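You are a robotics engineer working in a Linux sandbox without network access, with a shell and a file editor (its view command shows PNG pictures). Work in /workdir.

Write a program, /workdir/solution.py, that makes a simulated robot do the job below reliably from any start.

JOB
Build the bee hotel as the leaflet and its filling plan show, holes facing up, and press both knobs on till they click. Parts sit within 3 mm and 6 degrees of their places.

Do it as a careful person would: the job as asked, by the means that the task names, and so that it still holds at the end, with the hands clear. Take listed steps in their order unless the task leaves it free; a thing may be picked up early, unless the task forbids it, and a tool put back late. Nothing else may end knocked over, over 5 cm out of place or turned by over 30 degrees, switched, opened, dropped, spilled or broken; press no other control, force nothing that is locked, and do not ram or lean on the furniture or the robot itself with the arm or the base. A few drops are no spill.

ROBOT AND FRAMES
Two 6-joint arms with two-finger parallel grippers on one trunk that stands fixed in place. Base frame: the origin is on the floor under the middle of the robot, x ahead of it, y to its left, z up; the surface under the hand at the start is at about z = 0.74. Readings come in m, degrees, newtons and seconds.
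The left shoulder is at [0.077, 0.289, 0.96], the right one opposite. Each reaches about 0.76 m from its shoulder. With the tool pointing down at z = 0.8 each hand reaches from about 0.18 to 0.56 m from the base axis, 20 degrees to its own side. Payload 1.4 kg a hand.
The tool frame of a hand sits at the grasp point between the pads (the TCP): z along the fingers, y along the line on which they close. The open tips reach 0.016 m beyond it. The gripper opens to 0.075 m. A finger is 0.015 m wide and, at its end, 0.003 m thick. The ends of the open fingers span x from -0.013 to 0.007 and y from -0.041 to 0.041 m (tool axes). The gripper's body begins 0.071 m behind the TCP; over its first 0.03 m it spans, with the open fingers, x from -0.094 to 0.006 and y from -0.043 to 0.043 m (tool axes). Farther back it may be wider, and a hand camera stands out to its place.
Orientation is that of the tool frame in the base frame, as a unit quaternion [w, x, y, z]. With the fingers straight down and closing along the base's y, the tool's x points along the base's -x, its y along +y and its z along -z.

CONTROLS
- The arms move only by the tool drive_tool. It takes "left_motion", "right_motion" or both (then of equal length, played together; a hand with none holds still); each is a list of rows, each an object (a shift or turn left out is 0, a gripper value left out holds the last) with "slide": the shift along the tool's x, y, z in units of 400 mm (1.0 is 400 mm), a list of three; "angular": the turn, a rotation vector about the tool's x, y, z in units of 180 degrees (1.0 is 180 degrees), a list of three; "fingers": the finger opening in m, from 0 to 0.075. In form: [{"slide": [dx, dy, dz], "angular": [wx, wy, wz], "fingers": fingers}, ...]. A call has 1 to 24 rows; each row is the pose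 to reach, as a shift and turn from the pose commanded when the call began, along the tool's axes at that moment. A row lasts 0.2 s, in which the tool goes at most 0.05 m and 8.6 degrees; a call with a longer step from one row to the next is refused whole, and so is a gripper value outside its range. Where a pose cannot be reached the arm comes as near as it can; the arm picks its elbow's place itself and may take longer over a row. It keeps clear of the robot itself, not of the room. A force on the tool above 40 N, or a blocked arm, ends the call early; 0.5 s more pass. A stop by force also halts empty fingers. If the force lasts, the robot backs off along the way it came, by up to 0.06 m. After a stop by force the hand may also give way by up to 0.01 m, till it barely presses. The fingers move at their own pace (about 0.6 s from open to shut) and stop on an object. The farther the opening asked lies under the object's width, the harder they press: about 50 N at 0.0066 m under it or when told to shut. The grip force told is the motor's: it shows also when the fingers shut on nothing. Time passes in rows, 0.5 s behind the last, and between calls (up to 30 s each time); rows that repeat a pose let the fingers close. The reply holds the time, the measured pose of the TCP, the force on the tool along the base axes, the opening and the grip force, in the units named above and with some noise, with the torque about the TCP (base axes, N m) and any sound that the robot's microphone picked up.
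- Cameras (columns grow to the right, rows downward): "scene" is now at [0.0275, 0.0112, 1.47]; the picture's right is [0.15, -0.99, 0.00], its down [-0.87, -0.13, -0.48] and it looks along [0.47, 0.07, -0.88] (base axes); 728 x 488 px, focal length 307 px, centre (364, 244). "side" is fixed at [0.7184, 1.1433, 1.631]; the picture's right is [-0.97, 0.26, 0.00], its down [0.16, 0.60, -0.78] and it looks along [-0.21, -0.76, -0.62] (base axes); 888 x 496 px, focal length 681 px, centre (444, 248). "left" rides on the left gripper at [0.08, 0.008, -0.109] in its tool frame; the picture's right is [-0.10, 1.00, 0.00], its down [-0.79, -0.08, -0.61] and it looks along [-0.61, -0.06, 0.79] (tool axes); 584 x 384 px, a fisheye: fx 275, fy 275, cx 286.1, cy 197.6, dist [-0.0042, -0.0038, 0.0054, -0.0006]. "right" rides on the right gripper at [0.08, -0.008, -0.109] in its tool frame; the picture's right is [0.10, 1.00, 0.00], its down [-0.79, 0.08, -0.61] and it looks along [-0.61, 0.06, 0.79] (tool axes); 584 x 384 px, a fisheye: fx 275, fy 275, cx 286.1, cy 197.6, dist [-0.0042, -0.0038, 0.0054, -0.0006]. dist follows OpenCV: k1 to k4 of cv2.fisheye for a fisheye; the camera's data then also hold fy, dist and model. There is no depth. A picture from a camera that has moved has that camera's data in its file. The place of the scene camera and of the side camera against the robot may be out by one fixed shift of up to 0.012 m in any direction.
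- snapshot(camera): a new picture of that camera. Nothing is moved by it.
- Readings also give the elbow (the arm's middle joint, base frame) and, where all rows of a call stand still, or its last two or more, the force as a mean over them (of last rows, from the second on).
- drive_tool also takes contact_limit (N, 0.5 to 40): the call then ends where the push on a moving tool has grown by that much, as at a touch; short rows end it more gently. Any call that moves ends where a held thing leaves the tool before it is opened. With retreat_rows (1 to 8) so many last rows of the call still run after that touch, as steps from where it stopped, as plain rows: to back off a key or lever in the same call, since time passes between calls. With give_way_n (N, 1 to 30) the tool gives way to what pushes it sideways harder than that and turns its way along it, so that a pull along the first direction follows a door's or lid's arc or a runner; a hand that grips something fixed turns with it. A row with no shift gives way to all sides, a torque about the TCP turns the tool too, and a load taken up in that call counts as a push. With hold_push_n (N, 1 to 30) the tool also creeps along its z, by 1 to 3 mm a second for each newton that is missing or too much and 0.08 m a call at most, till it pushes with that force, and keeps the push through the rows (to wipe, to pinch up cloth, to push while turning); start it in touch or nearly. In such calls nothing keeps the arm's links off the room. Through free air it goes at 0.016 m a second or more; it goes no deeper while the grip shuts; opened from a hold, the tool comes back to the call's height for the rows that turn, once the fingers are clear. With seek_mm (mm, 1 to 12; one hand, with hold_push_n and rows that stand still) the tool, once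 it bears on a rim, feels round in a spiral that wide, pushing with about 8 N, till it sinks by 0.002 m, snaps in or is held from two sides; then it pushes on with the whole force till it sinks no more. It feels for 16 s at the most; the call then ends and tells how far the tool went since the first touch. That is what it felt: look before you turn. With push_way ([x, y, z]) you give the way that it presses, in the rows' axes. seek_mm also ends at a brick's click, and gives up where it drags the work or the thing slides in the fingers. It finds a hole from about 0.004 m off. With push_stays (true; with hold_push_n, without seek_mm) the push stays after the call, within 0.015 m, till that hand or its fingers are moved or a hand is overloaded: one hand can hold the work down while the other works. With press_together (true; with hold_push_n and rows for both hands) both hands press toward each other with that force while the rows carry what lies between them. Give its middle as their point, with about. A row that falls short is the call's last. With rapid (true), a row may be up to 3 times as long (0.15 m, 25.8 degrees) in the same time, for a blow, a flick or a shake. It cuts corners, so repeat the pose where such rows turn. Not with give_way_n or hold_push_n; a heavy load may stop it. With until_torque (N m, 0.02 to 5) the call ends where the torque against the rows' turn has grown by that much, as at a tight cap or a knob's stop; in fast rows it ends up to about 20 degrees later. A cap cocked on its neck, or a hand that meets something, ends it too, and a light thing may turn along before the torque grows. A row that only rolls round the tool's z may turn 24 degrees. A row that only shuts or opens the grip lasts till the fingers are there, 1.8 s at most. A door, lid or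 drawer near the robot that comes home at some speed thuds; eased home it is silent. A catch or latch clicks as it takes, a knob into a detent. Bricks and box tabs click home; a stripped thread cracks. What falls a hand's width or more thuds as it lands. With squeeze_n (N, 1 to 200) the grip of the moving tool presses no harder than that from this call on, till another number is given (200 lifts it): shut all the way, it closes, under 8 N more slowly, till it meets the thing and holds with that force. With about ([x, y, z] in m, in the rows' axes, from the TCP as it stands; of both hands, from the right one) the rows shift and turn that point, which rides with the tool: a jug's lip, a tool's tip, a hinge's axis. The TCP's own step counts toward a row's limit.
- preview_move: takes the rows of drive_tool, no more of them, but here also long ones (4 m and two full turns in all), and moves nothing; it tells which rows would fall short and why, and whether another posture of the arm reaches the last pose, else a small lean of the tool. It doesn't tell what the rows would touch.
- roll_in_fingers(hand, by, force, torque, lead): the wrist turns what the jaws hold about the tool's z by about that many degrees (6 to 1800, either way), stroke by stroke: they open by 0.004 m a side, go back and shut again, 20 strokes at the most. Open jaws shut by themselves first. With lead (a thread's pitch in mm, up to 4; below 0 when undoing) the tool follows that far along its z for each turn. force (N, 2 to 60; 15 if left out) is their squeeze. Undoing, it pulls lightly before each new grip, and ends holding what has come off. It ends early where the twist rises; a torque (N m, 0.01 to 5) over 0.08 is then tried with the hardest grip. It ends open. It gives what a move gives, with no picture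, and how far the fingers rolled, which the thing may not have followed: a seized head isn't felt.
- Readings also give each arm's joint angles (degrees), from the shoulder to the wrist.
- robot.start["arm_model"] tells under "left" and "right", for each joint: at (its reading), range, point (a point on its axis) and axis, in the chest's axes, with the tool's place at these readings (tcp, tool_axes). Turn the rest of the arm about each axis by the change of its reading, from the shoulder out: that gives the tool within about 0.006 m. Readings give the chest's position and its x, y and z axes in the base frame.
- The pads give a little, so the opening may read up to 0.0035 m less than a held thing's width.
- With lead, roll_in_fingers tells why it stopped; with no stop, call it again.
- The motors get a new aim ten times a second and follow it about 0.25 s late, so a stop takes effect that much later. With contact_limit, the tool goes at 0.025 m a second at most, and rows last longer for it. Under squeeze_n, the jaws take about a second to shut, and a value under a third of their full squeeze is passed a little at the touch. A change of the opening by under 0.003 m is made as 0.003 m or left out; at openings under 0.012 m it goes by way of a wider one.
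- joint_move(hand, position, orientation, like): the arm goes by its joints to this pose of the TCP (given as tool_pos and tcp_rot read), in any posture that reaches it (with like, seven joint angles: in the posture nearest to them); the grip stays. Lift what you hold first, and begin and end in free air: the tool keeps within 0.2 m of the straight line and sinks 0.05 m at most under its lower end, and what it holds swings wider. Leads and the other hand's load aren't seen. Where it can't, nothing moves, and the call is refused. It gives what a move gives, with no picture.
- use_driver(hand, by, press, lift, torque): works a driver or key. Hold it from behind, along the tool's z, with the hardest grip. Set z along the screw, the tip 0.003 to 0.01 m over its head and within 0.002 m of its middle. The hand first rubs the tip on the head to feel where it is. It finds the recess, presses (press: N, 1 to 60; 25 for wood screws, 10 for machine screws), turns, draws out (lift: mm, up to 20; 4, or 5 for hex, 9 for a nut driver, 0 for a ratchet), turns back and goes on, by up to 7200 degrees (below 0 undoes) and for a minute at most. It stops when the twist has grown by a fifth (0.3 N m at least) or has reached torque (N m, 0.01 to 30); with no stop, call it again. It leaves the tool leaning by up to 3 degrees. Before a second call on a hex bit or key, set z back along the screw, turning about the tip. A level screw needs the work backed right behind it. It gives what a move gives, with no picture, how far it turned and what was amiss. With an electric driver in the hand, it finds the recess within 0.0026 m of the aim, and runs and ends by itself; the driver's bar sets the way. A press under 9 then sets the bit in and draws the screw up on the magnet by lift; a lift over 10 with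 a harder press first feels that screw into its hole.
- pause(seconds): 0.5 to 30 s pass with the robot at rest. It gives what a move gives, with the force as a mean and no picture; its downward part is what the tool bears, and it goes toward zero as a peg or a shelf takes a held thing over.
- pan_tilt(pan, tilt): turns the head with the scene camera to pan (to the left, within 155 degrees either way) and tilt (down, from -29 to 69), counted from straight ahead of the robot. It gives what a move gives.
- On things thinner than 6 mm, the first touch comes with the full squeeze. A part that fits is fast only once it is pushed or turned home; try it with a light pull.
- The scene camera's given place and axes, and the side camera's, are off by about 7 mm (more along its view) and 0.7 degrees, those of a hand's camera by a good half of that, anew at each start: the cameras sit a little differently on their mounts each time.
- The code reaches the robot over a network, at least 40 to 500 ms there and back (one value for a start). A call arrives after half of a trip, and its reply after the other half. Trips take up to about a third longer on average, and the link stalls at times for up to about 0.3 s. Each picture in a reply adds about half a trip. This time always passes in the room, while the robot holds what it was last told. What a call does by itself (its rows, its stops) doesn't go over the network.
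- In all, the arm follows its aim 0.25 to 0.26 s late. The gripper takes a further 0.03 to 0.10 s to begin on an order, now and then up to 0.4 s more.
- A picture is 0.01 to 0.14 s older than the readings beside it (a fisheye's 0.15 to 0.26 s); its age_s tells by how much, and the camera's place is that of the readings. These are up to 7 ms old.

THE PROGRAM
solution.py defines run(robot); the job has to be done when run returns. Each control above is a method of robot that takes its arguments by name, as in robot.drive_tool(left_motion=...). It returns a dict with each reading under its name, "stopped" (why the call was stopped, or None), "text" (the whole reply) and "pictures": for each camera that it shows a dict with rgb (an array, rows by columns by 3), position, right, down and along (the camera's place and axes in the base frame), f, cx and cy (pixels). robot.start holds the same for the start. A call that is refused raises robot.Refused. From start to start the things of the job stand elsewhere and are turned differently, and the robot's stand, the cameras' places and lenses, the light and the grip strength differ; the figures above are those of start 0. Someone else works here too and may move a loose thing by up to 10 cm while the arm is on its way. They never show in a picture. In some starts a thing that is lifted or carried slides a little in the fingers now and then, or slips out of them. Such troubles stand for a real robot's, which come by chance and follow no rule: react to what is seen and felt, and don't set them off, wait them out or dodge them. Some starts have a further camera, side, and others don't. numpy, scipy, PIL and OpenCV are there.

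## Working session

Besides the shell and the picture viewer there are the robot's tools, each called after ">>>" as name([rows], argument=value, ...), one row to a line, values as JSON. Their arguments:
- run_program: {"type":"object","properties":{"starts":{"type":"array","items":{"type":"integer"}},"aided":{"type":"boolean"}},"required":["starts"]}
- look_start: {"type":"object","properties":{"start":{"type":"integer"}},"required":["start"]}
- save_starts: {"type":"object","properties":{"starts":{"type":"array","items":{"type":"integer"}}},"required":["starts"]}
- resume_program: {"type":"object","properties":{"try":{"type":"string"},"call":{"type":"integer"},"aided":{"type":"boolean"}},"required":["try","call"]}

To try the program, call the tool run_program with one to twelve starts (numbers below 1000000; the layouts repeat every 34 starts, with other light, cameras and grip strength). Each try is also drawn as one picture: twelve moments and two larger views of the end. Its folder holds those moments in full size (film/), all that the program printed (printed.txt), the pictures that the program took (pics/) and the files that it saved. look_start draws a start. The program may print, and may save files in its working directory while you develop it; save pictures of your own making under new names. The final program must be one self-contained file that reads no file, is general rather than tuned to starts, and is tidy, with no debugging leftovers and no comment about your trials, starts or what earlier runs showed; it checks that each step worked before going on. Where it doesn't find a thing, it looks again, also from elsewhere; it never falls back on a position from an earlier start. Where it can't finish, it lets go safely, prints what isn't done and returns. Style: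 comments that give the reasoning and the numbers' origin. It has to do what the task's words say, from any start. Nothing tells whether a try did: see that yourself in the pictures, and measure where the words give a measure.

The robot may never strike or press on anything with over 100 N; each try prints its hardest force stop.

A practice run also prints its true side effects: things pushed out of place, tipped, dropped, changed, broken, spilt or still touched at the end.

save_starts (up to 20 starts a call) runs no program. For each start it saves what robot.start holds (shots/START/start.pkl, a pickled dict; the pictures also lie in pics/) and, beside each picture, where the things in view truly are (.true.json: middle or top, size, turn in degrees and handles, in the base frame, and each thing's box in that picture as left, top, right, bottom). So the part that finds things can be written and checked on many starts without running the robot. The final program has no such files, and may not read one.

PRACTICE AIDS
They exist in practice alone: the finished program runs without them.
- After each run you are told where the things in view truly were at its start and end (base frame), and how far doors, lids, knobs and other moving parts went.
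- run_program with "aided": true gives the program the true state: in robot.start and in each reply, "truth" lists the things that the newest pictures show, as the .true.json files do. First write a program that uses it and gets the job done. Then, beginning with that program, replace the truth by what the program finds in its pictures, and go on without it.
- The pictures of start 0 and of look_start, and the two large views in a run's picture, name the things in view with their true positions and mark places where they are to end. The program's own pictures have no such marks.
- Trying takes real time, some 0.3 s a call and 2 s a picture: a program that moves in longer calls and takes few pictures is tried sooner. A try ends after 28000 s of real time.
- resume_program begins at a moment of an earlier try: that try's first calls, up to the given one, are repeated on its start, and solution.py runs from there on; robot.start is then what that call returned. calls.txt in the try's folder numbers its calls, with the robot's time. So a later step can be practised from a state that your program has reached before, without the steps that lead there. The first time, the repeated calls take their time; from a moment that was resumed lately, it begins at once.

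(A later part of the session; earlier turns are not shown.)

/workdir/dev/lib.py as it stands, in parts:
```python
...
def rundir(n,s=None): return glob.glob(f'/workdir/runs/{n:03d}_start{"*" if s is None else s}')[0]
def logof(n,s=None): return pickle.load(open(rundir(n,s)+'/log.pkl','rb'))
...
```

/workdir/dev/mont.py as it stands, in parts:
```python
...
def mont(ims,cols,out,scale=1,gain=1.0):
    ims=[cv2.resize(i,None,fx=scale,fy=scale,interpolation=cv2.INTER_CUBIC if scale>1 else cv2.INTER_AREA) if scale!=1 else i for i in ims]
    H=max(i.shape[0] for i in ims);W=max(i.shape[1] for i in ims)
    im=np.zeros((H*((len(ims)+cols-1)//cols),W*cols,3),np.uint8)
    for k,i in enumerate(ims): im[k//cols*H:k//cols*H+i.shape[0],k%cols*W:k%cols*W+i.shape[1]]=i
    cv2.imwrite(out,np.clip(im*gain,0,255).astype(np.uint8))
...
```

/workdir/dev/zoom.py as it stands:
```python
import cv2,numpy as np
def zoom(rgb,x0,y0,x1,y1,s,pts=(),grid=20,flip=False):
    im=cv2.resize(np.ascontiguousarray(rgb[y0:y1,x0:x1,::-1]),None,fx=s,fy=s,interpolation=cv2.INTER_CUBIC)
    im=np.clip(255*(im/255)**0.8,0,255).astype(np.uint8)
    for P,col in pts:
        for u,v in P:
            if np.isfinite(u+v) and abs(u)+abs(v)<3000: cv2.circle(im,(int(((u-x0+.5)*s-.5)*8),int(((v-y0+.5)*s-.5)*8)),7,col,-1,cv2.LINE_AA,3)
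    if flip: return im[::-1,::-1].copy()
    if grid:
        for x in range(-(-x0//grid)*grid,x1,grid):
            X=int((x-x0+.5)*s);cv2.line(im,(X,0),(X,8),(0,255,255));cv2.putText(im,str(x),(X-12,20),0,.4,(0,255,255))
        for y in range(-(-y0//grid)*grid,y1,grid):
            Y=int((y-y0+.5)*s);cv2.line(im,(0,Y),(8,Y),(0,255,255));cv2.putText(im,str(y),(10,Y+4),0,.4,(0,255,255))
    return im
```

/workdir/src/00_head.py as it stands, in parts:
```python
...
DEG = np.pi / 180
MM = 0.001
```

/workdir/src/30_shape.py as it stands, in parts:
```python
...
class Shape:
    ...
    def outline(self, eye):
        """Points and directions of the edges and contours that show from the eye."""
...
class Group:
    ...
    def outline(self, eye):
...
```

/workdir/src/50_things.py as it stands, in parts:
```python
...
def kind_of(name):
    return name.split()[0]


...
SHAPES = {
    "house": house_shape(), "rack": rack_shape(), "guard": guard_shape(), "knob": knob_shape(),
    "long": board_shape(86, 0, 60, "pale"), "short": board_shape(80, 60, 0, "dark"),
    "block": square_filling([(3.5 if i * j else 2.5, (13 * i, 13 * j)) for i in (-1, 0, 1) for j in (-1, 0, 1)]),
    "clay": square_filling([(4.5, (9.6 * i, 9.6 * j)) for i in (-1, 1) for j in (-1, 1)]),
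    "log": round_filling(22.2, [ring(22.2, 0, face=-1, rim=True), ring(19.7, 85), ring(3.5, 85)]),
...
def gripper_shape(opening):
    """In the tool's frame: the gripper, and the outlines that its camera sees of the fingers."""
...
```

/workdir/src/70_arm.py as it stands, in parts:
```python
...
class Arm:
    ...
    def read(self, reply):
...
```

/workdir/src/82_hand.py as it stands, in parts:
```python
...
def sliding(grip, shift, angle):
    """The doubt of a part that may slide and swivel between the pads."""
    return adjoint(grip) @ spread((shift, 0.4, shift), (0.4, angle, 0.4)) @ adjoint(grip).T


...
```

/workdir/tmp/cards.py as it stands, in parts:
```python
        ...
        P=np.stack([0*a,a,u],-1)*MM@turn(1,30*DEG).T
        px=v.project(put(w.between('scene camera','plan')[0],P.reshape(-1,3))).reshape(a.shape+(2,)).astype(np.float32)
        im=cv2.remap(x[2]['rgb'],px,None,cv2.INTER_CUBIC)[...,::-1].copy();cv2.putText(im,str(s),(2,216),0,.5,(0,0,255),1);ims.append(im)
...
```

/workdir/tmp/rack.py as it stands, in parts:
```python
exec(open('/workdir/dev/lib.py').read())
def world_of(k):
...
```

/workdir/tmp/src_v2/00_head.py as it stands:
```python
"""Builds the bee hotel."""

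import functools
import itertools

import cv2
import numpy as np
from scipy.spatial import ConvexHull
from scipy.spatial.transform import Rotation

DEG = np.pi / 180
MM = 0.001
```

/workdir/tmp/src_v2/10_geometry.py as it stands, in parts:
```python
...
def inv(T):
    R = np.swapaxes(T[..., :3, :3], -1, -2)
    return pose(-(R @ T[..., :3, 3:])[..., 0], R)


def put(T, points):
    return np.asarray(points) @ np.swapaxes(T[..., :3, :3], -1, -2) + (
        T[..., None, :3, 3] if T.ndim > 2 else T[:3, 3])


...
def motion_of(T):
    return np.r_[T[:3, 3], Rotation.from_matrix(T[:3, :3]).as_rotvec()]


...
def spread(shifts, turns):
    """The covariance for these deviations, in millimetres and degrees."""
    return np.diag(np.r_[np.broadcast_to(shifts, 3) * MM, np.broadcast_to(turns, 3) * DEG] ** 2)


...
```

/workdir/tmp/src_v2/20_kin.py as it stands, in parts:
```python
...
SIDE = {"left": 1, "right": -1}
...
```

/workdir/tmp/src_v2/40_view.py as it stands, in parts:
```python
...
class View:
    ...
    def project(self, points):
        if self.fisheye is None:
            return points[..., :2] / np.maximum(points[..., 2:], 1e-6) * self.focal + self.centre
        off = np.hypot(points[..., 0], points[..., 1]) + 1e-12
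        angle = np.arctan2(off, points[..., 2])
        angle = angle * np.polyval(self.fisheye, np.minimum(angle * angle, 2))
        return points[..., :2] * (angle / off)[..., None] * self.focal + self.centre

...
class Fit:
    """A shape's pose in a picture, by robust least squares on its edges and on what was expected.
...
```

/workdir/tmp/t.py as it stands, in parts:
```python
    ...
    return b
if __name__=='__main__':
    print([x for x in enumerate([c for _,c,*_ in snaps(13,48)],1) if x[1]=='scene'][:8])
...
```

View /workdir/tmp/a.png

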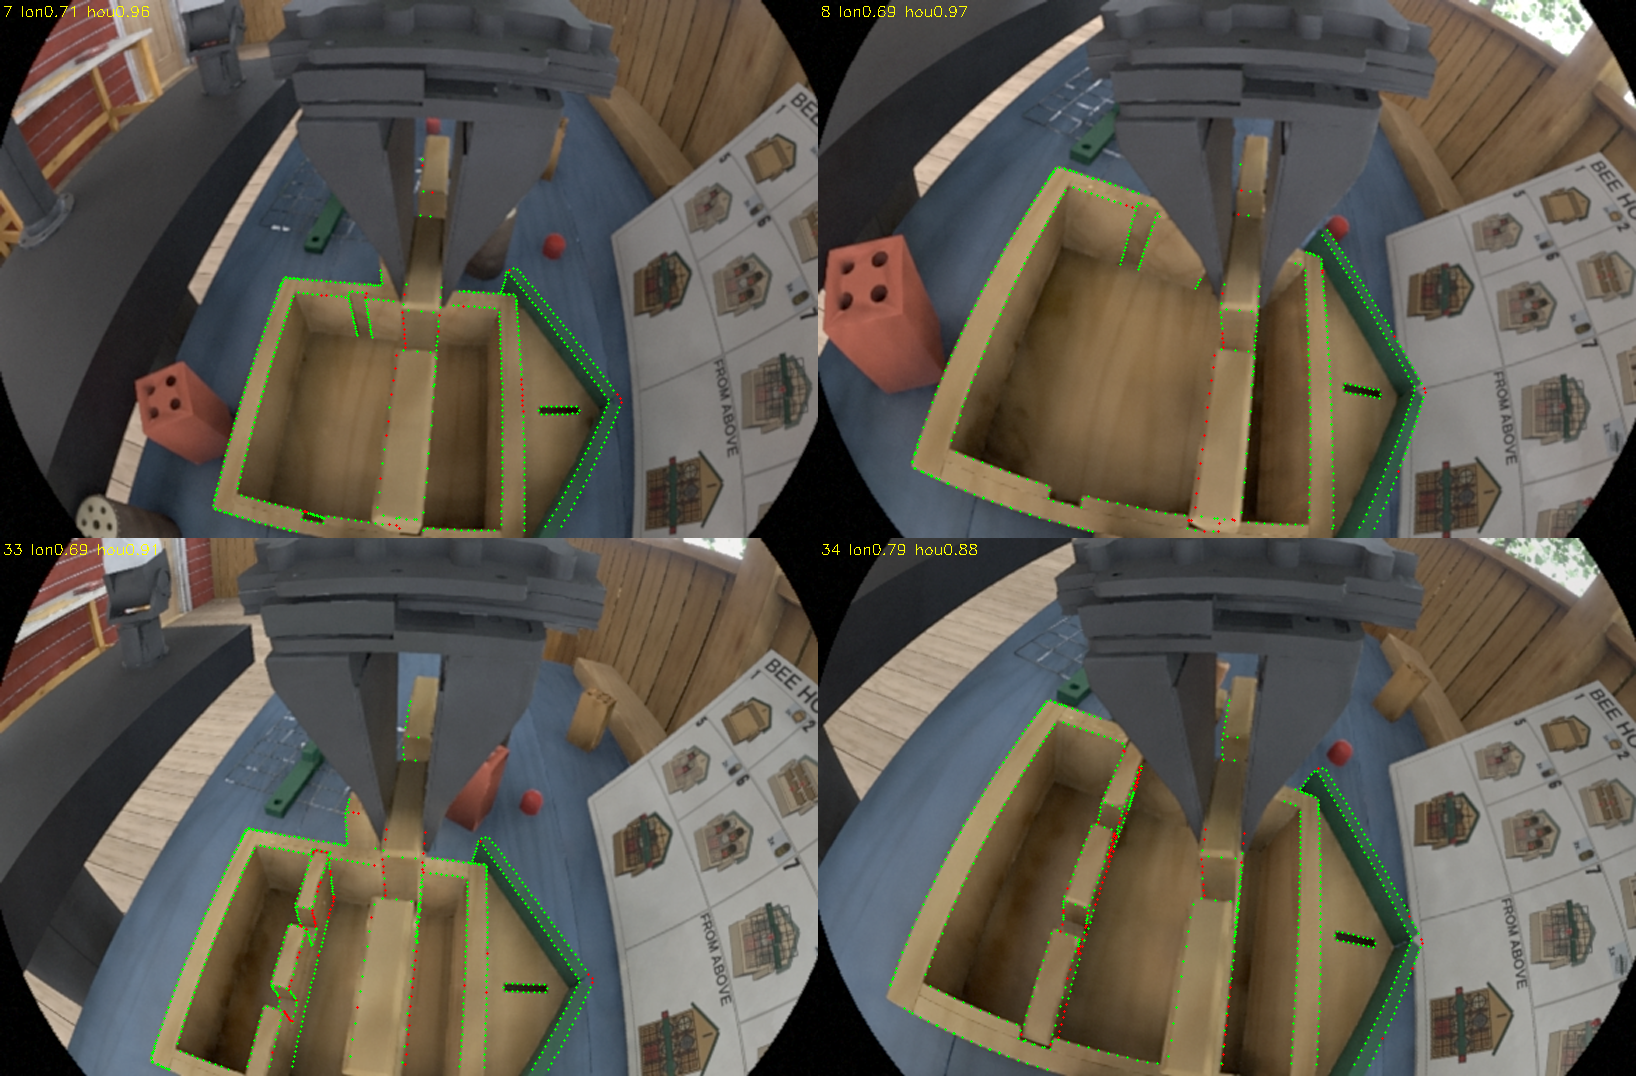

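```bash
cd /workdir && cat > tmp/held_data.py <<'EOF'
# first in-hand pictures after each grip -> tmp/held.pkl
exec(open('/workdir/dev/lib.py').read())
D=[]
for n,ss in ((13,range(46,58)),(15,(59,61,73,77,80,81))):
    for s in ss:
        L=logof(n,s);F=sorted((f for f in glob.glob(rundir(n,s)+'/pics/*.png') if not os.path.basename(f).startswith('000')),key=lambda f:int(os.path.basename(f).split('_')[0]))
        P=[list(e['rep']['pictures'].items())[0] for e in L if e['name']=='snapshot'];part=None
        for e in L:
            if e['name']!='note': continue
            k=e['kw']
            if e['tag_']=='grip': part=k['part'];cnt=0;first=None
            if e['tag_']=='state' and part:
                w=k['_w'];h=w['parent'][part]
                if h not in SIDE or cnt==2: part=None;continue
                if first is None: first=k
                cnt+=1
                D.append(dict(run=n,s=s,part=part,hand=h,file=F[k['_pic']-1],pic=P[k['_pic']-1][1],cam=first['_w']['local'][h+' camera'],local=first['_w']['local'][part],width=k['_width'][h],cnt=cnt,n=k['_pic']))
pickle.dump(D,open('tmp/held.pkl','wb'));print(len(D))
EOF
python3 tmp/held_data.py; cat > tmp/held.py <<'EOF'
exec(open('/workdir/dev/lib.py').read())
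D=pickle.load(open('tmp/held.pkl','rb'))
def view_of(d):
    if 'v' not in d: d['v']=View(dict(d['pic'],rgb=cv2.imread(d['file'])[...,::-1]))
    return d['v']
def infit(d,shape,screen=None,margin=1.5*MM,doubt=(4,4),start=None):
    g=inv(d['local']);T0=inv(d['cam'])@d['local'];scr=[((screen or (lambda w:gripper_shape(w)[0]))(round(d['width'],3)),inv(d['cam']),margin)]
    f=Fit(view_of(d),shape,T0 if start is None else T0@start,sliding(g,*doubt)+spread(.7,.4),scr)
    e=motion_of(inv(T0)@f.pose);sg=np.sign((d['local'][:3,:3].T@[1,0,0])[0]);return f,np.array([e[0]/MM*sg,e[2]/MM,e[4]/DEG*sg])
def table(kind,shape,**kw):
    R=[(d,*infit(d,shape,**kw)) for d in D if kind_of(d['part'])==kind];E=np.array([e for _,_,e in R])
    print(kind,len(R),'med',np.median(E,0).round(1),'mad',(1.48*np.median(abs(E-np.median(E,0)),0)).round(1),'match %.2f'%np.mean([f.match for _,f,_ in R]),'n',np.mean([f.samples for _,f,_ in R]).round())
    return R
def detail(R): print(' '.join(f"{d['s']}[{e[0]:.0f},{e[1]:.0f},{e[2]:.0f}]" if d['cnt']==1 else f"[{e[0]:.0f},{e[1]:.0f},{e[2]:.0f}]" for d,f,e in R))
if __name__=='__main__':
    for k in ('long','short'): detail(table(k,SHAPES[k]))
    d=[d for d in D if kind_of(d['part'])=='long'];ims=[]
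    for x in (d[1],d[15],d[30]):
        f,e=infit(x,SHAPES['long']);im=np.clip(x['v'].image,0,255).astype(np.uint8)
        px=x['v'].project(put(inv(x['cam'])@x['local'],SHAPES['long'].outline(inv(inv(x['cam'])@x['local'])[:3,3])[0]))
        ims.append(zoom(im,225,0,345,330,3.4,[(px,(0,255,0))],0,True))
    mont(ims,3,'tmp/a.png')
EOF
python3 tmp/held.py
```

```text
276bash:  5282 Killed                     python3 tmp/held.py
```

View /workdir/tmp/a.png

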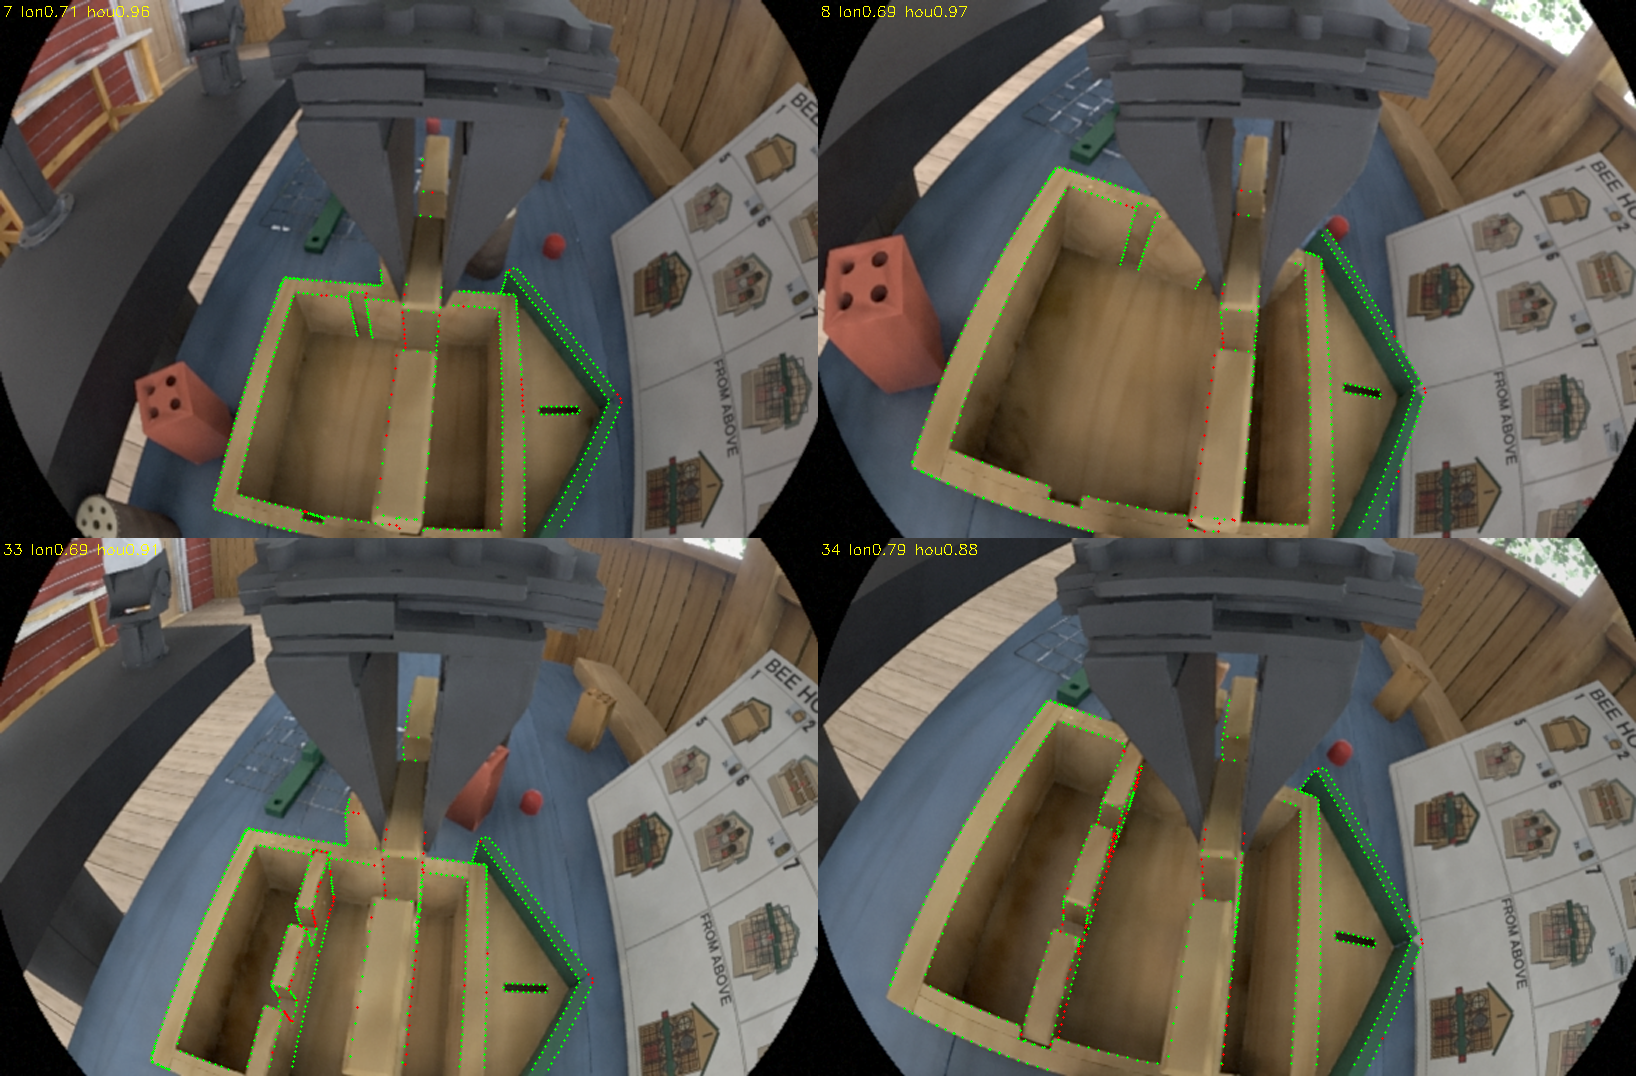

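```bash
cd /workdir && python3 - <<'EOF'
s=open('tmp/held.py').read()
s=s.replace("""    if 'v' not in d: d['v']=View(dict(d['pic'],rgb=cv2.imread(d['file'])[...,::-1]))
    return d['v']""","    return View(dict(d['pic'],rgb=cv2.imread(d['file'])[...,::-1]))").replace("im=np.clip(x['v'].image","v=view_of(x);im=np.clip(v.image").replace("x['v'].project","v.project")
open('tmp/held.py','w').write(s)
EOF
rm tmp/a.png; python3 tmp/held.py
```

```text
long 66 med [-0.6 -0.5  0.4] mad [1.2 1.1 0.6] match 0.79 n 91.0
46[-0,-0,0] [-7,-2,4] 46[1,1,-1] [-4,-3,1] 47[-0,2,1] [-2,-0,1] 48[3,2,1] [3,-1,1] 48[-1,-1,0] [-1,-1,0] 49[-0,-1,0] [0,-1,0] 49[-2,0,1] [-0,-1,-0] 50[-1,2,1] [2,2,-1] 50[-1,-1,0] [2,2,-1] 51[3,2,-1] [2,1,-1] 51[-1,-1,0] [-1,-0,0] 52[-1,0,1] [2,2,-1] 53[-0,-1,-0] [-6,-2,4] 53[-1,0,0] [-1,-1,-0] 54[-1,-1,0] [-7,-3,3] 54[-2,-1,0] [-2,-1,0] 55[-6,-2,4] [-6,-2,4] 55[-1,-0,0] [-1,-0,0] 56[-1,-1,0] [-1,-1,0] 56[0,-1,-0] [2,3,0] 57[-0,-0,-0] [-0,-0,-0] 57[0,-5,0] [0,-4,0] 59[0,1,-0] [-1,3,1] 59[-0,-1,1] [1,0,-0] 61[-2,-1,1] [2,1,-1] 61[-1,-1,0] [-2,1,2] 73[-1,-0,1] [-0,0,0] 73[-2,1,0] [-1,3,1] 77[-5,-2,3] [-5,-2,3] 77[0,0,0] [-5,-2,3] 80[-1,-0,0] [-1,-1,0] 80[1,-2,0] [1,-1,-0] 81[-0,-0,-0] [-0,-0,-0]
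short 46 med [-0.3  0.2  0.1] mad [0.7 0.9 0.2] match 0.79 n 102.0
47[-1,2,-0] [-1,3,0] 47[3,2,-1] [-0,-1,0] 48[-1,1,-0] [-1,-1,-0] 49[0,0,0] [0,-0,0] 49[-1,0,0] [-0,1,-0] 50[2,3,-1] [0,1,0] 50[1,3,0] [1,3,-0] 51[-1,-1,0] [2,3,-1] 51[-1,-1,0] [-1,0,0] 53[-2,0,1] [-0,1,-0] 53[0,1,-0] [1,1,-1] 54[-1,-1,0] [-1,-0,0] 54[-0,0,-0] [-0,-0,-0] 55[-1,1,1] [0,1,0] 55[-0,0,-0] [1,1,-0] 56[-0,-0,0] [-0,-0,0] 56[-1,-1,0] [-0,-0,0] 57[-1,-0,0] [-0,0,-0] 57[-1,0,0] [-0,0,-0] 59[-1,-0,1] [-0,-1,0] 59[0,-7,1] [0,-7,1] 73[-1,0,0] [-0,0,0] 73[-0,0,0] [0,1,-0]
```

```bash
cd /workdir && wc -l src/*.py dev/*.py && cat src/00_head.py src/10_geometry.py src/20_kin.py
```

```text
    15 src/00_head.py
    75 src/10_geometry.py
    76 src/20_kin.py
   158 src/30_shape.py
   146 src/40_view.py
   113 src/50_things.py
   113 src/55_find.py
    95 src/60_map.py
   193 src/65_eyes.py
   125 src/70_arm.py
   110 src/80_plan.py
   147 src/82_hand.py
   176 src/86_insert.py
   164 src/90_build.py
    37 dev/all0.py
    48 dev/base0.py
    28 dev/cam0.py
    50 dev/collect.py
    20 dev/collect2.py
     8 dev/crop.py
     8 dev/ed.py
   124 dev/fit0.py
    13 dev/fits.py
    13 dev/house0.py
    29 dev/kin0.py
    67 dev/lib.py
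    17 dev/mont.py
     3 dev/opt.py
    40 dev/rec.py
    29 dev/replay.py
    28 dev/show.py
    16 dev/stat.py
    11 dev/tr.py
    29 dev/x_body.py
    42 dev/x_entry.py
    14 dev/zoom.py
  2380 total
"""Builds the bee hotel."""

import collections
import functools
import itertools

import cv2
import numpy as np
from scipy.spatial import ConvexHull
from scipy.spatial.transform import Rotation

DEG = np.pi / 180
MM = 0.001


# ---------------------------------------------------------------------------------------------
# Rigid motions.  A pose is a 4 x 4 matrix; a small motion is (shift, rotation vector).
# ---------------------------------------------------------------------------------------------

def unit(v):
    v = np.asarray(v, float)
    return v / (np.linalg.norm(v, axis=-1, keepdims=True) + 1e-12)


def turn(axis, angle):
    """Rotation matrices about axis 0, 1 or 2, for one angle or an array of them."""
    c, s = np.cos(angle), np.sin(angle)
    i, j = (axis + 1) % 3, (axis + 2) % 3
    R = np.zeros(np.shape(angle) + (3, 3))
    R[..., axis, axis] = 1
    R[..., i, i], R[..., j, j], R[..., i, j], R[..., j, i] = c, c, -s, s
    return R


def pose(p=(0, 0, 0), R=np.eye(3)):
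    p, R = np.asarray(p, float), np.asarray(R, float)
    T = np.zeros(np.broadcast_shapes(p.shape[:-1], R.shape[:-2]) + (4, 4))
    T[..., :3, :3], T[..., :3, 3], T[..., 3, 3] = R, p, 1
    return T


def inv(T):
    R = np.swapaxes(T[..., :3, :3], -1, -2)
    return pose(-(R @ T[..., :3, 3:])[..., 0], R)


def put(T, points):
    return np.asarray(points) @ np.swapaxes(T[..., :3, :3], -1, -2) + (
        T[..., None, :3, 3] if T.ndim > 2 else T[:3, 3])


def motion(d):
    return pose(d[..., :3], Rotation.from_rotvec(d[..., 3:]).as_matrix())


def motion_of(T):
    return np.r_[T[:3, 3], Rotation.from_matrix(T[:3, :3]).as_rotvec()]


def blend(A, B, t):
    """The pose a fraction t of the straight way from A to B."""
    w = Rotation.from_matrix(B[:3, :3] @ A[:3, :3].T).as_rotvec()
    return pose(A[:3, 3] + t * (B[:3, 3] - A[:3, 3]), Rotation.from_rotvec(t * w).as_matrix() @ A[:3, :3])


def adjoint(T):
    """Carries a small motion along T's own axes over into the outer frame."""
    A = np.zeros((6, 6))
    A[:3, :3] = A[3:, 3:] = T[:3, :3]
    A[:3, 3:] = np.cross(T[:3, 3], T[:3, :3].T).T
    return A


def spread(shifts, turns):
    """The covariance for these deviations, in millimetres and degrees."""
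    return np.diag(np.r_[np.broadcast_to(shifts, 3) * MM, np.broadcast_to(turns, 3) * DEG] ** 2)


def yaw_of(T):
    return np.arctan2(T[1, 0], T[0, 0])


def wrap(angle, period=2 * np.pi):
    return (angle + period / 2) % period - period / 2


def shifted(T, v):
    return pose(v) @ T


# ---------------------------------------------------------------------------------------------
# Kinematics.  Lengths and ranges are those of robot.start["arm_model"], turned to the posture
# "upper arm up, forearm ahead, fingers down", from which the six angles q are counted here:
# base yaw, three parallel pitches, a sideways swing of the wrist and the hand's roll.
# ---------------------------------------------------------------------------------------------

SIDE = {"left": 1, "right": -1}
DOWN = np.diag([-1.0, 1.0, -1.0])               # the tool's axes with the fingers straight down
SHOULDER_OUT, UPPER_ARM, WRIST_DROP = 0.02, 0.264, 0.074
FOREARM = np.array([0.245, 0.0, 0.06])
WRIST_TO_TCP = np.array([-0.044, 0.0, -0.1663])
# The elbow is straight at -76 degrees; it is kept 12 degrees short of that.  The other ranges
# keep 4 degrees in hand for the lead that friction asks for.
Q_LOW = np.array([-140, -60, -64, -170, -80, -114]) * DEG
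Q_HIGH = np.array([140, 110, 75, -5, 80, 114]) * DEG


def arm_base(hand):
    return np.array([0.06, 0.3 * SIDE[hand], 0.96])


def forward(hand, q):
    pitch = np.cumsum(q[..., 1:4], axis=-1)
    reach = (turn(1, pitch[..., 0])[..., 2] * UPPER_ARM + turn(1, pitch[..., 1]) @ FOREARM
             - turn(1, pitch[..., 2])[..., 2] * WRIST_DROP + [SHOULDER_OUT, 0, 0])
    yaw = turn(2, q[..., 0])
    R = yaw @ turn(1, pitch[..., 2]) @ turn(0, q[..., 4]) @ turn(2, q[..., 5])
    return pose(arm_base(hand) + (yaw @ reach[..., None])[..., 0] + R @ WRIST_TO_TCP, R @ DOWN)


def inverse(hand, T, least_bend=0.0):
    """Angles (elbow up) for tool poses T.  A pose too far off is drawn in, at the same height."""
    R = T[..., :3, :3] @ DOWN
    wrist = T[..., :3, 3] - R @ WRIST_TO_TCP - arm_base(hand)
    yaw = np.arctan2(wrist[..., 1], wrist[..., 0])
    M = turn(2, -yaw) @ R
    pitch = np.arctan2(M[..., 0, 2], M[..., 2, 2])
    out = np.hypot(wrist[..., 0], wrist[..., 1]) - SHOULDER_OUT + WRIST_DROP * np.sin(pitch)
    up = wrist[..., 2] + WRIST_DROP * np.cos(pitch)
    fore = np.linalg.norm(FOREARM)
    longest = UPPER_ARM ** 2 + fore ** 2 + 2 * UPPER_ARM * fore * np.cos(least_bend)
    out = np.minimum(out, np.sqrt(np.maximum(longest - up ** 2, 0)))
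    bend = np.arccos(np.clip((out ** 2 + up ** 2 - UPPER_ARM ** 2 - fore ** 2) / (2 * UPPER_ARM * fore), -1, 1))
    shoulder = np.arctan2(out, up) - np.arctan2(fore * np.sin(bend), UPPER_ARM + fore * np.cos(bend))
    elbow = bend - np.arctan2(FOREARM[0], FOREARM[2])
    return np.stack([yaw, shoulder, elbow, pitch - shoulder - elbow,
                     -np.arcsin(np.clip(M[..., 1, 2], -1, 1)), np.arctan2(M[..., 1, 0], M[..., 1, 1])], -1)


def nearest_angles(hand, T):
    """Angles for T where it can be reached; else the hand comes in, or swings forward, as it must."""
    return np.clip(inverse(hand, T, 14 * DEG), Q_LOW, Q_HIGH)


def slack(q):
    """How far the angles are from the nearest end of their ranges; below 0 is out of reach."""
    return np.minimum(q - Q_LOW, Q_HIGH - q).min(-1)


def tool_turned(yaw, pitch):
    """Fingers down, turned by yaw, then swung forward (away from the hand's camera) by pitch."""
    return turn(2, yaw) @ turn(1, -np.asarray(pitch)) @ DOWN


def joint_motions(hand, q):
    """The small motion of the hand, in the base frame, for a turn of each joint (as columns)."""
    steps = forward(hand, q + 1e-6 * np.eye(6)) @ inv(forward(hand, q))
    return np.vstack([steps[:, :3, 3].T, steps[:, 2, 1], steps[:, 0, 2], steps[:, 1, 0]]) / 1e-6


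def levers(hand, q, point):
    """How a point that rides with the hand shifts for a turn of each joint (as columns)."""
    motions = joint_motions(hand, q)
    return motions[:3] + np.cross(motions[3:].T, point).T
```

```bash
cd /workdir && cat src/30_shape.py src/40_view.py
```

```text
# ---------------------------------------------------------------------------------------------
# Shapes.  One description serves to find a thing by its edges, to tell what it hides, and to
# keep the hands off it.  Shapes are written in millimetres and kept in metres.
# ---------------------------------------------------------------------------------------------

UP = np.array([0.0, 0.0, 1.0])
EDGE_STEP = 4 * MM                              # five to eight pixels in a hand's picture


class Solid:
    """A convex body.  Where two solids of the same stuff meet flush, no edge shows."""

    def __init__(self, corners, stuff, sharp=True):
        self.corners, self.stuff = np.asarray(corners, float) * MM, stuff
        hull = ConvexHull(self.corners)
        self.planes = np.unique(hull.equations.round(7), axis=0)
        self.low, self.high = self.corners.min(0), self.corners.max(0)
        self.edges = []
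        for i in range(len(hull.simplices) if sharp else 0):
            for k, j in enumerate(hull.neighbors[i]):
                normals = hull.equations[[i, j], :3]
                if i < j and normals[0] @ normals[1] < 0.99:
                    self.edges.append(line(*self.corners[np.delete(hull.simplices[i], k)] / MM, *normals))

    def gaps(self, points):
        """Distances to the body: true over its faces and top edges, a little short elsewhere."""
        sides = self.planes[abs(self.planes[:, 2]) < 0.99]
        beside = (points @ sides[:, :3].T + sides[:, 3]).max(1)
        above = np.maximum(points[:, 2] - self.high[2], self.low[2] - points[:, 2])
        return np.where((beside > 0) & (above > 0), np.hypot(beside, above), np.maximum(beside, above))


def prism(outline, z0, z1, stuff, sharp=True):
    return Solid([(x, y, z) for x, y in outline for z in (z0, z1)], stuff, sharp)


def box(x0, x1, y0, y1, z0, z1, stuff, sharp=True):
    return prism([(x0, y0), (x1, y0), (x1, y1), (x0, y1)], z0, z1, stuff, sharp)


def around(count):
    angle = np.arange(count) * 2 * np.pi / count
    return np.c_[np.cos(angle), np.sin(angle), 0 * angle]


def cylinder(radius, z0, z1, stuff, at=(0, 0)):
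    return prism(around(12)[:, :2] * radius + at, z0, z1, stuff, sharp=False)


def line(a, b, normal=UP, other=None):
    """Samples of an edge: (point, direction, the normals of the two faces that meet there)."""
    a, b = np.asarray(a, float) * MM, np.asarray(b, float) * MM
    count = max(1, round(np.linalg.norm(b - a) / EDGE_STEP + 0.01))
    points = a + (b - a) * ((np.arange(count) + 0.5) / count)[:, None]
    return np.stack(np.broadcast_arrays(points, unit(b - a), normal, normal if other is None else other), 1)


def ring(radius, z, at=(0, 0), face=1, rim=False):
    """Samples of a level circle on a top (face 1), a side (0) or a bottom (-1), or on its rim."""
    out = around(max(8, 4 * round(radius / 2.3)))
    normal = UP * face if face else out
    return np.stack(np.broadcast_arrays((out * radius + [*at, z]) * MM, np.cross(UP, out),
                                        normal, out if rim else normal), 1)


def stack_planes(groups):
    most = max(len(planes) for planes in groups)
    return np.array([np.pad(planes, ((0, most - len(planes)), (0, 0)), "edge") for planes in groups])


def distances(planes, points):
    """How far each point lies outside each solid, by its farthest plane; below 0 is inside."""
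    flat = points @ planes[..., :3].reshape(-1, 3).T + planes[..., 3].ravel()
    return flat.reshape(points.shape[:-1] + planes.shape[:2]).max(-1)


def hidden(planes, eye, points, margin):
    """Which points are hidden from the eye by the solids, grown by the margin."""
    start = planes[..., :3] @ eye + planes[..., 3] - margin
    rate = ((points - eye) @ planes[..., :3].reshape(-1, 3).T).reshape((len(points),) + start.shape)
    crossing = -start / np.where(rate == 0, 1e-12, rate)
    enter, leave = np.where(rate < 0, crossing, 0).max(2), np.where(rate < 0, 1, crossing).min(2)
    return (np.maximum(enter, 0) < np.minimum(leave, 1)).any(1)


def clearance(bodies, points, radii=0.0):
    """The least gap (up to 30 mm) between the bodies and each set of balls along the last axis."""
    gaps, reach = np.full(points.shape[:-1], 30 * MM) + radii, np.max(radii) + 30 * MM
    for shape, T in bodies:
        corners = put(T, shape.corners)
        near = ((points > corners.min(0) - reach) & (points < corners.max(0) + reach)).all(-1)
        if near.any():
            local = put(inv(T), points[near])
            gaps[near] = np.min([gaps[near]] + [solid.gaps(local) for solid in shape.bulk], 0)
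    return (gaps - radii).min(-1)


class Shape:
    """Solids, marks drawn on them, turned parts given as (centre, profile of radius and z), and
    sheer solids, which hide nothing but must not be hit."""

    def __init__(self, solids, marks=(), turned=(), sheer=()):
        self.solids, self.turned = solids, turned
        self.planes = stack_planes([solid.planes for solid in solids])
        self.bulk = [*solids, *sheer]
        self.corners = np.vstack([solid.corners for solid in self.bulk])
        stuffs = np.array([solid.stuff for solid in solids] + [""])
        edges = list(marks)
        for solid in solids:
            for samples in solid.edges:
                # What fills the three other quarters round an edge tells whether it shows.
                point, _, a, b = np.swapaxes(samples, 0, 1)
                inside = distances(self.planes, point + 0.4 * MM * np.array([a - b, b - a, a + b])) < 0
                one, two, across = stuffs[np.where(inside.any(2), inside.argmax(2), -1)]
                free = (across == "") & (one != solid.stuff) & (two != solid.stuff)
                joint = (across != "") & (across != solid.stuff) & ((one == "") | (two == ""))
                edges.append(samples[free | joint])
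        self.edges = np.concatenate(edges) if edges else np.zeros((0, 4, 3))

    def outline(self, eye):
        """Points and directions of the edges and contours that show from the eye."""
        point, along, a, b = np.swapaxes(self.edges, 0, 1)
        facing = np.maximum((a * unit(eye - point)).sum(1), (b * unit(eye - point)).sum(1))
        faces = facing > 0.27 * (a == b).all(1)         # marks on a face seen at under 16 degrees run together
        points, directions = [point[faces]], [along[faces]]
        for at, profile in self.turned:
            at, profile = np.asarray(at) * MM, np.asarray(profile) * MM
            radius, z = ((profile[1:] + profile[:-1]) / 2).T
            narrowing = -np.divide(*np.diff(profile, axis=0).T)
            dx, dy = eye[:2] - at
            graze = (radius + narrowing * (z - eye[2])) / np.hypot(dx, dy)
            for side in (1, -1):
                angle = np.arctan2(dy, dx) + side * np.arccos(np.clip(graze, -1, 1))
                out = np.c_[np.cos(angle), np.sin(angle)]
                contour = np.c_[at + out * radius[:, None], z]
                points.append(contour[abs(graze) < 1])
                directions.append(unit(np.cross(np.c_[out, narrowing], contour - eye))[abs(graze) < 1])
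        points, directions = np.vstack(points), np.vstack(directions)
        shows = np.linalg.norm(np.cross(directions, unit(points - eye)), axis=1) > 0.2
        shows &= ~hidden(self.planes, eye, points, -0.3 * MM)
        return points[shows], directions[shows]


class Group:
    """Shapes at given poses, seen as one: a holder hardly shows under the parts that it holds."""

    def __init__(self, members):
        self.members = members
        self.planes = stack_planes([planes @ inv(T) for shape, T in members for planes in shape.planes])

    def outline(self, eye):
        outlines = [(shape.outline(put(inv(T), eye)), T) for shape, T in self.members]
        points = np.vstack([put(T, points) for (points, _), T in outlines])
        directions = np.vstack([directions @ T[:3, :3].T for (_, directions), T in outlines])
        shows = ~hidden(self.planes, eye, points, -0.3 * MM)
        return points[shows], directions[shows]


# ---------------------------------------------------------------------------------------------
# Pictures, and the fitting of a shape's edges to them.  Poses are in the camera's frame here
# (x to the picture's right, y down it, z ahead); their doubts are along the shape's own axes.
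# ---------------------------------------------------------------------------------------------

def camera_pose(picture):
    u, _, v = np.linalg.svd(np.array([picture["right"], picture["down"], picture["along"]], float).T)
    return pose(picture["position"], u @ v)


class View:
    def __init__(self, picture, camera=None):
        self.camera = camera
        self.focal = np.float32([picture["f"], picture.get("fy", picture["f"])])
        self.centre = np.float32([picture["cx"], picture["cy"]])
        self.fisheye = np.float32([1, *picture["dist"]])[::-1] if picture.get("model") == "fisheye" else None
        self.image = cv2.GaussianBlur(np.asarray(picture["rgb"], np.float32), (0, 0), 0.7)
        self.usable = np.zeros(self.image.shape[:2], bool)
        self.usable[4:-4, 4:-4] = True
        if self.fisheye is not None:            # its picture ends in black 290 pixels from the centre
            rows, columns = np.indices(self.usable.shape)
            self.usable &= np.hypot(columns - self.centre[0], rows - self.centre[1]) < 280
        self.fields = {}

    def project(self, points):
        if self.fisheye is None:
            return points[..., :2] / np.maximum(points[..., 2:], 1e-6) * self.focal + self.centre
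        off = np.hypot(points[..., 0], points[..., 1]) + 1e-12
        angle = np.arctan2(off, points[..., 2])
        angle = angle * np.polyval(self.fisheye, np.minimum(angle * angle, 2))
        return points[..., :2] * (angle / off)[..., None] * self.focal + self.centre

    def index(self, pixels):
        rows, columns = self.usable.shape
        return (np.clip(pixels[..., 1] + 0.5, 0, rows - 1).astype(int),
                np.clip(pixels[..., 0] + 0.5, 0, columns - 1).astype(int))

    def linearised(self, T, points, directions):
        """Pixels of edge points, the edges' normals, and how the pixels follow a small motion."""
        pixels = self.project(put(T, points))
        rate = np.stack([self.project(put(T, points + step)) - pixels for step in 1e-5 * np.eye(3)], -1) / 1e-5
        along = unit((rate @ directions[..., None])[..., 0])
        return pixels, along @ [[0, 1], [-1, 0]], np.concatenate([rate, np.cross(points[:, None], rate)], 2)

    def nearest_edges(self, pixels, normals, scatter):
        """Across each sample: how far off the likeliest edge lies, and its contrast."""
        across = np.arange(-2 * scatter - 3, 2 * scatter + 3.1, 0.5)
        along = normals @ [[0, 1], [-1, 0]]
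        strip = (pixels[:, None, None] + normals[:, None, None] * across[:, None]
                 + along[:, None, None] * np.arange(-2, 3)[:, None, None]).astype(np.float32)
        colours = cv2.remap(self.image, strip.reshape(len(pixels), -1, 2), None, cv2.INTER_LINEAR)
        colours = colours.reshape(strip.shape[:3] + (3,)).mean(1)
        contrast = np.linalg.norm(colours[:, 2:] - colours[:, :-2], axis=2)
        before, here, after, across = contrast[:, :-2], contrast[:, 1:-1], contrast[:, 2:], across[2:-2]
        appeal = ((here > before) & (here >= after)) * here / (here + 12) * np.exp(-(across / scatter) ** 2 / 4.5)
        best = np.arange(len(pixels)), appeal.argmax(1)
        bend = np.minimum(before - 2 * here + after, -1e-6)[best]
        offset = across[best[1]] + np.clip(0.25 * (before - after)[best] / bend, -0.25, 0.25)
        return offset, here[best] * (appeal[best] > 0)

    def edge_field(self, blur):
        """For eight directions, how much more edge there is near each pixel than around it."""
        if not self.fields:
            image = cv2.GaussianBlur(self.image, (0, 0), 0.8)
            gx, gy = cv2.Sobel(image, cv2.CV_32F, 1, 0) / 8, cv2.Sobel(image, cv2.CV_32F, 0, 1) / 8
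            xx, xy, yy = (gx * gx).sum(2), (gx * gy).sum(2), (gy * gy).sum(2)
            strength, angle = np.sqrt(xx + yy), np.arctan2(2 * xy, xx - yy) / 2
            self.fields[0] = [strength / (strength + 5) * np.cos(angle - np.float32(k * np.pi / 8)) ** 8
                              for k in range(8)]
        if blur not in self.fields:
            self.fields[blur] = self.usable * np.array([
                cv2.GaussianBlur(field, (0, 0), blur) - cv2.blur(field, (6 * blur + 13,) * 2)
                for field in self.fields[0]])
        return self.fields[blur]

    def showing(self, shape, T, screens):
        """The outline of a shape at T that lies in the picture and behind none of the screens."""
        points, directions = shape.outline(inv(T)[:3, 3])
        shows = self.usable[self.index(self.project(put(T, points)))]
        for screen, place, margin in screens:
            back = inv(place)
            shows[shows] = ~hidden(screen.planes, back[:3, 3], put(back @ T, points[shows]), margin)
        return points[shows], directions[shows]


FEWEST_SAMPLES = 12


def search(view, shape, T, doubt, screens):
    """The pose near T (doubt is its covariance) at which the outline lies best on edges."""
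    points, directions = view.showing(shape, T, screens)
    if len(points) < FEWEST_SAMPLES:
        return T
    every = 1 + len(points) // 250
    points = points[::every]
    _, normals, rate = view.linearised(T, points, directions[::every])
    way = np.round(np.arctan2(normals[:, 1], normals[:, 0]) / (np.pi / 8)).astype(int) % 8
    root = np.linalg.cholesky(doubt)
    sway = (rate @ root).reshape(-1, 6)
    size, axes = np.linalg.eigh(sway.T @ sway / len(points))
    size, root = np.sqrt(np.maximum(size, 1e-9)), root @ axes      # pixels for each deviation
    if size.max() < 1.5:
        return T
    random = np.random.default_rng(0)
    tries = random.normal(size=(3000, 6)) * np.where(size > 3, 1.2, 0.3)
    for blur in (5, 3, 2, 1)[0 if size.max() > 8 else 1:]:
        rows, columns = view.index(view.project(put(T @ motion(tries @ root.T), points).astype(np.float32)))
        score = view.edge_field(blur)[way, rows, columns].mean(1) * (1 - 0.01 * (tries ** 2).sum(1))
        best = tries[np.argsort(-score)[:25]]
        steps = random.normal(size=(1000, 6)) * np.minimum(0.6, 0.45 * blur / size)
        tries = np.vstack([best, np.repeat(best, 40, 0) + steps])
    return T @ motion(root @ best[0])


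class Fit:
    """A shape's pose in a picture, by robust least squares on its edges and on what was expected.

    weight and pull are the normal equations of the edges alone, about the pose found; match is
    the share of the outline that lies on an edge.
    """

    def __init__(self, view, shape, expected, doubt, screens=()):
        self.pose = search(view, shape, expected, doubt, screens)
        self.weight, self.pull, self.match, self.samples = np.zeros((6, 6)), np.zeros(6), 0.0, 0
        trust = np.linalg.inv(doubt)
        for scatter in (3, 2, 1.5, 1, 1):
            points, directions = view.showing(shape, self.pose, screens)
            self.samples = len(points)
            if self.samples < FEWEST_SAMPLES:
                self.match = 0.0
                return
            self.pixels, normals, rate = view.linearised(self.pose, points, directions)
            rate = (normals[:, None] @ rate)[:, 0]
            offset, contrast = view.nearest_edges(self.pixels, normals, scatter)
            back, step = motion_of(inv(self.pose) @ expected), np.zeros(6)
            for _ in range(4):
                # Faint edges (the grain is worth about 3 levels) and far ones count for little.
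                share = contrast ** 2 / (contrast ** 2 + 36) / (1 + (2 * (offset - rate @ step) / scatter) ** 2) ** 2
                self.weight = rate.T @ (rate * share[:, None])
                step = np.linalg.solve(self.weight + trust, rate.T @ (share * offset) + trust @ back)
            self.pose, offset = self.pose @ motion(step), offset - rate @ step
            self.pull = rate.T @ (share * offset)
            self.on_edge = (abs(offset) < 1) & (contrast > 4)
            self.match = self.on_edge.mean()
```

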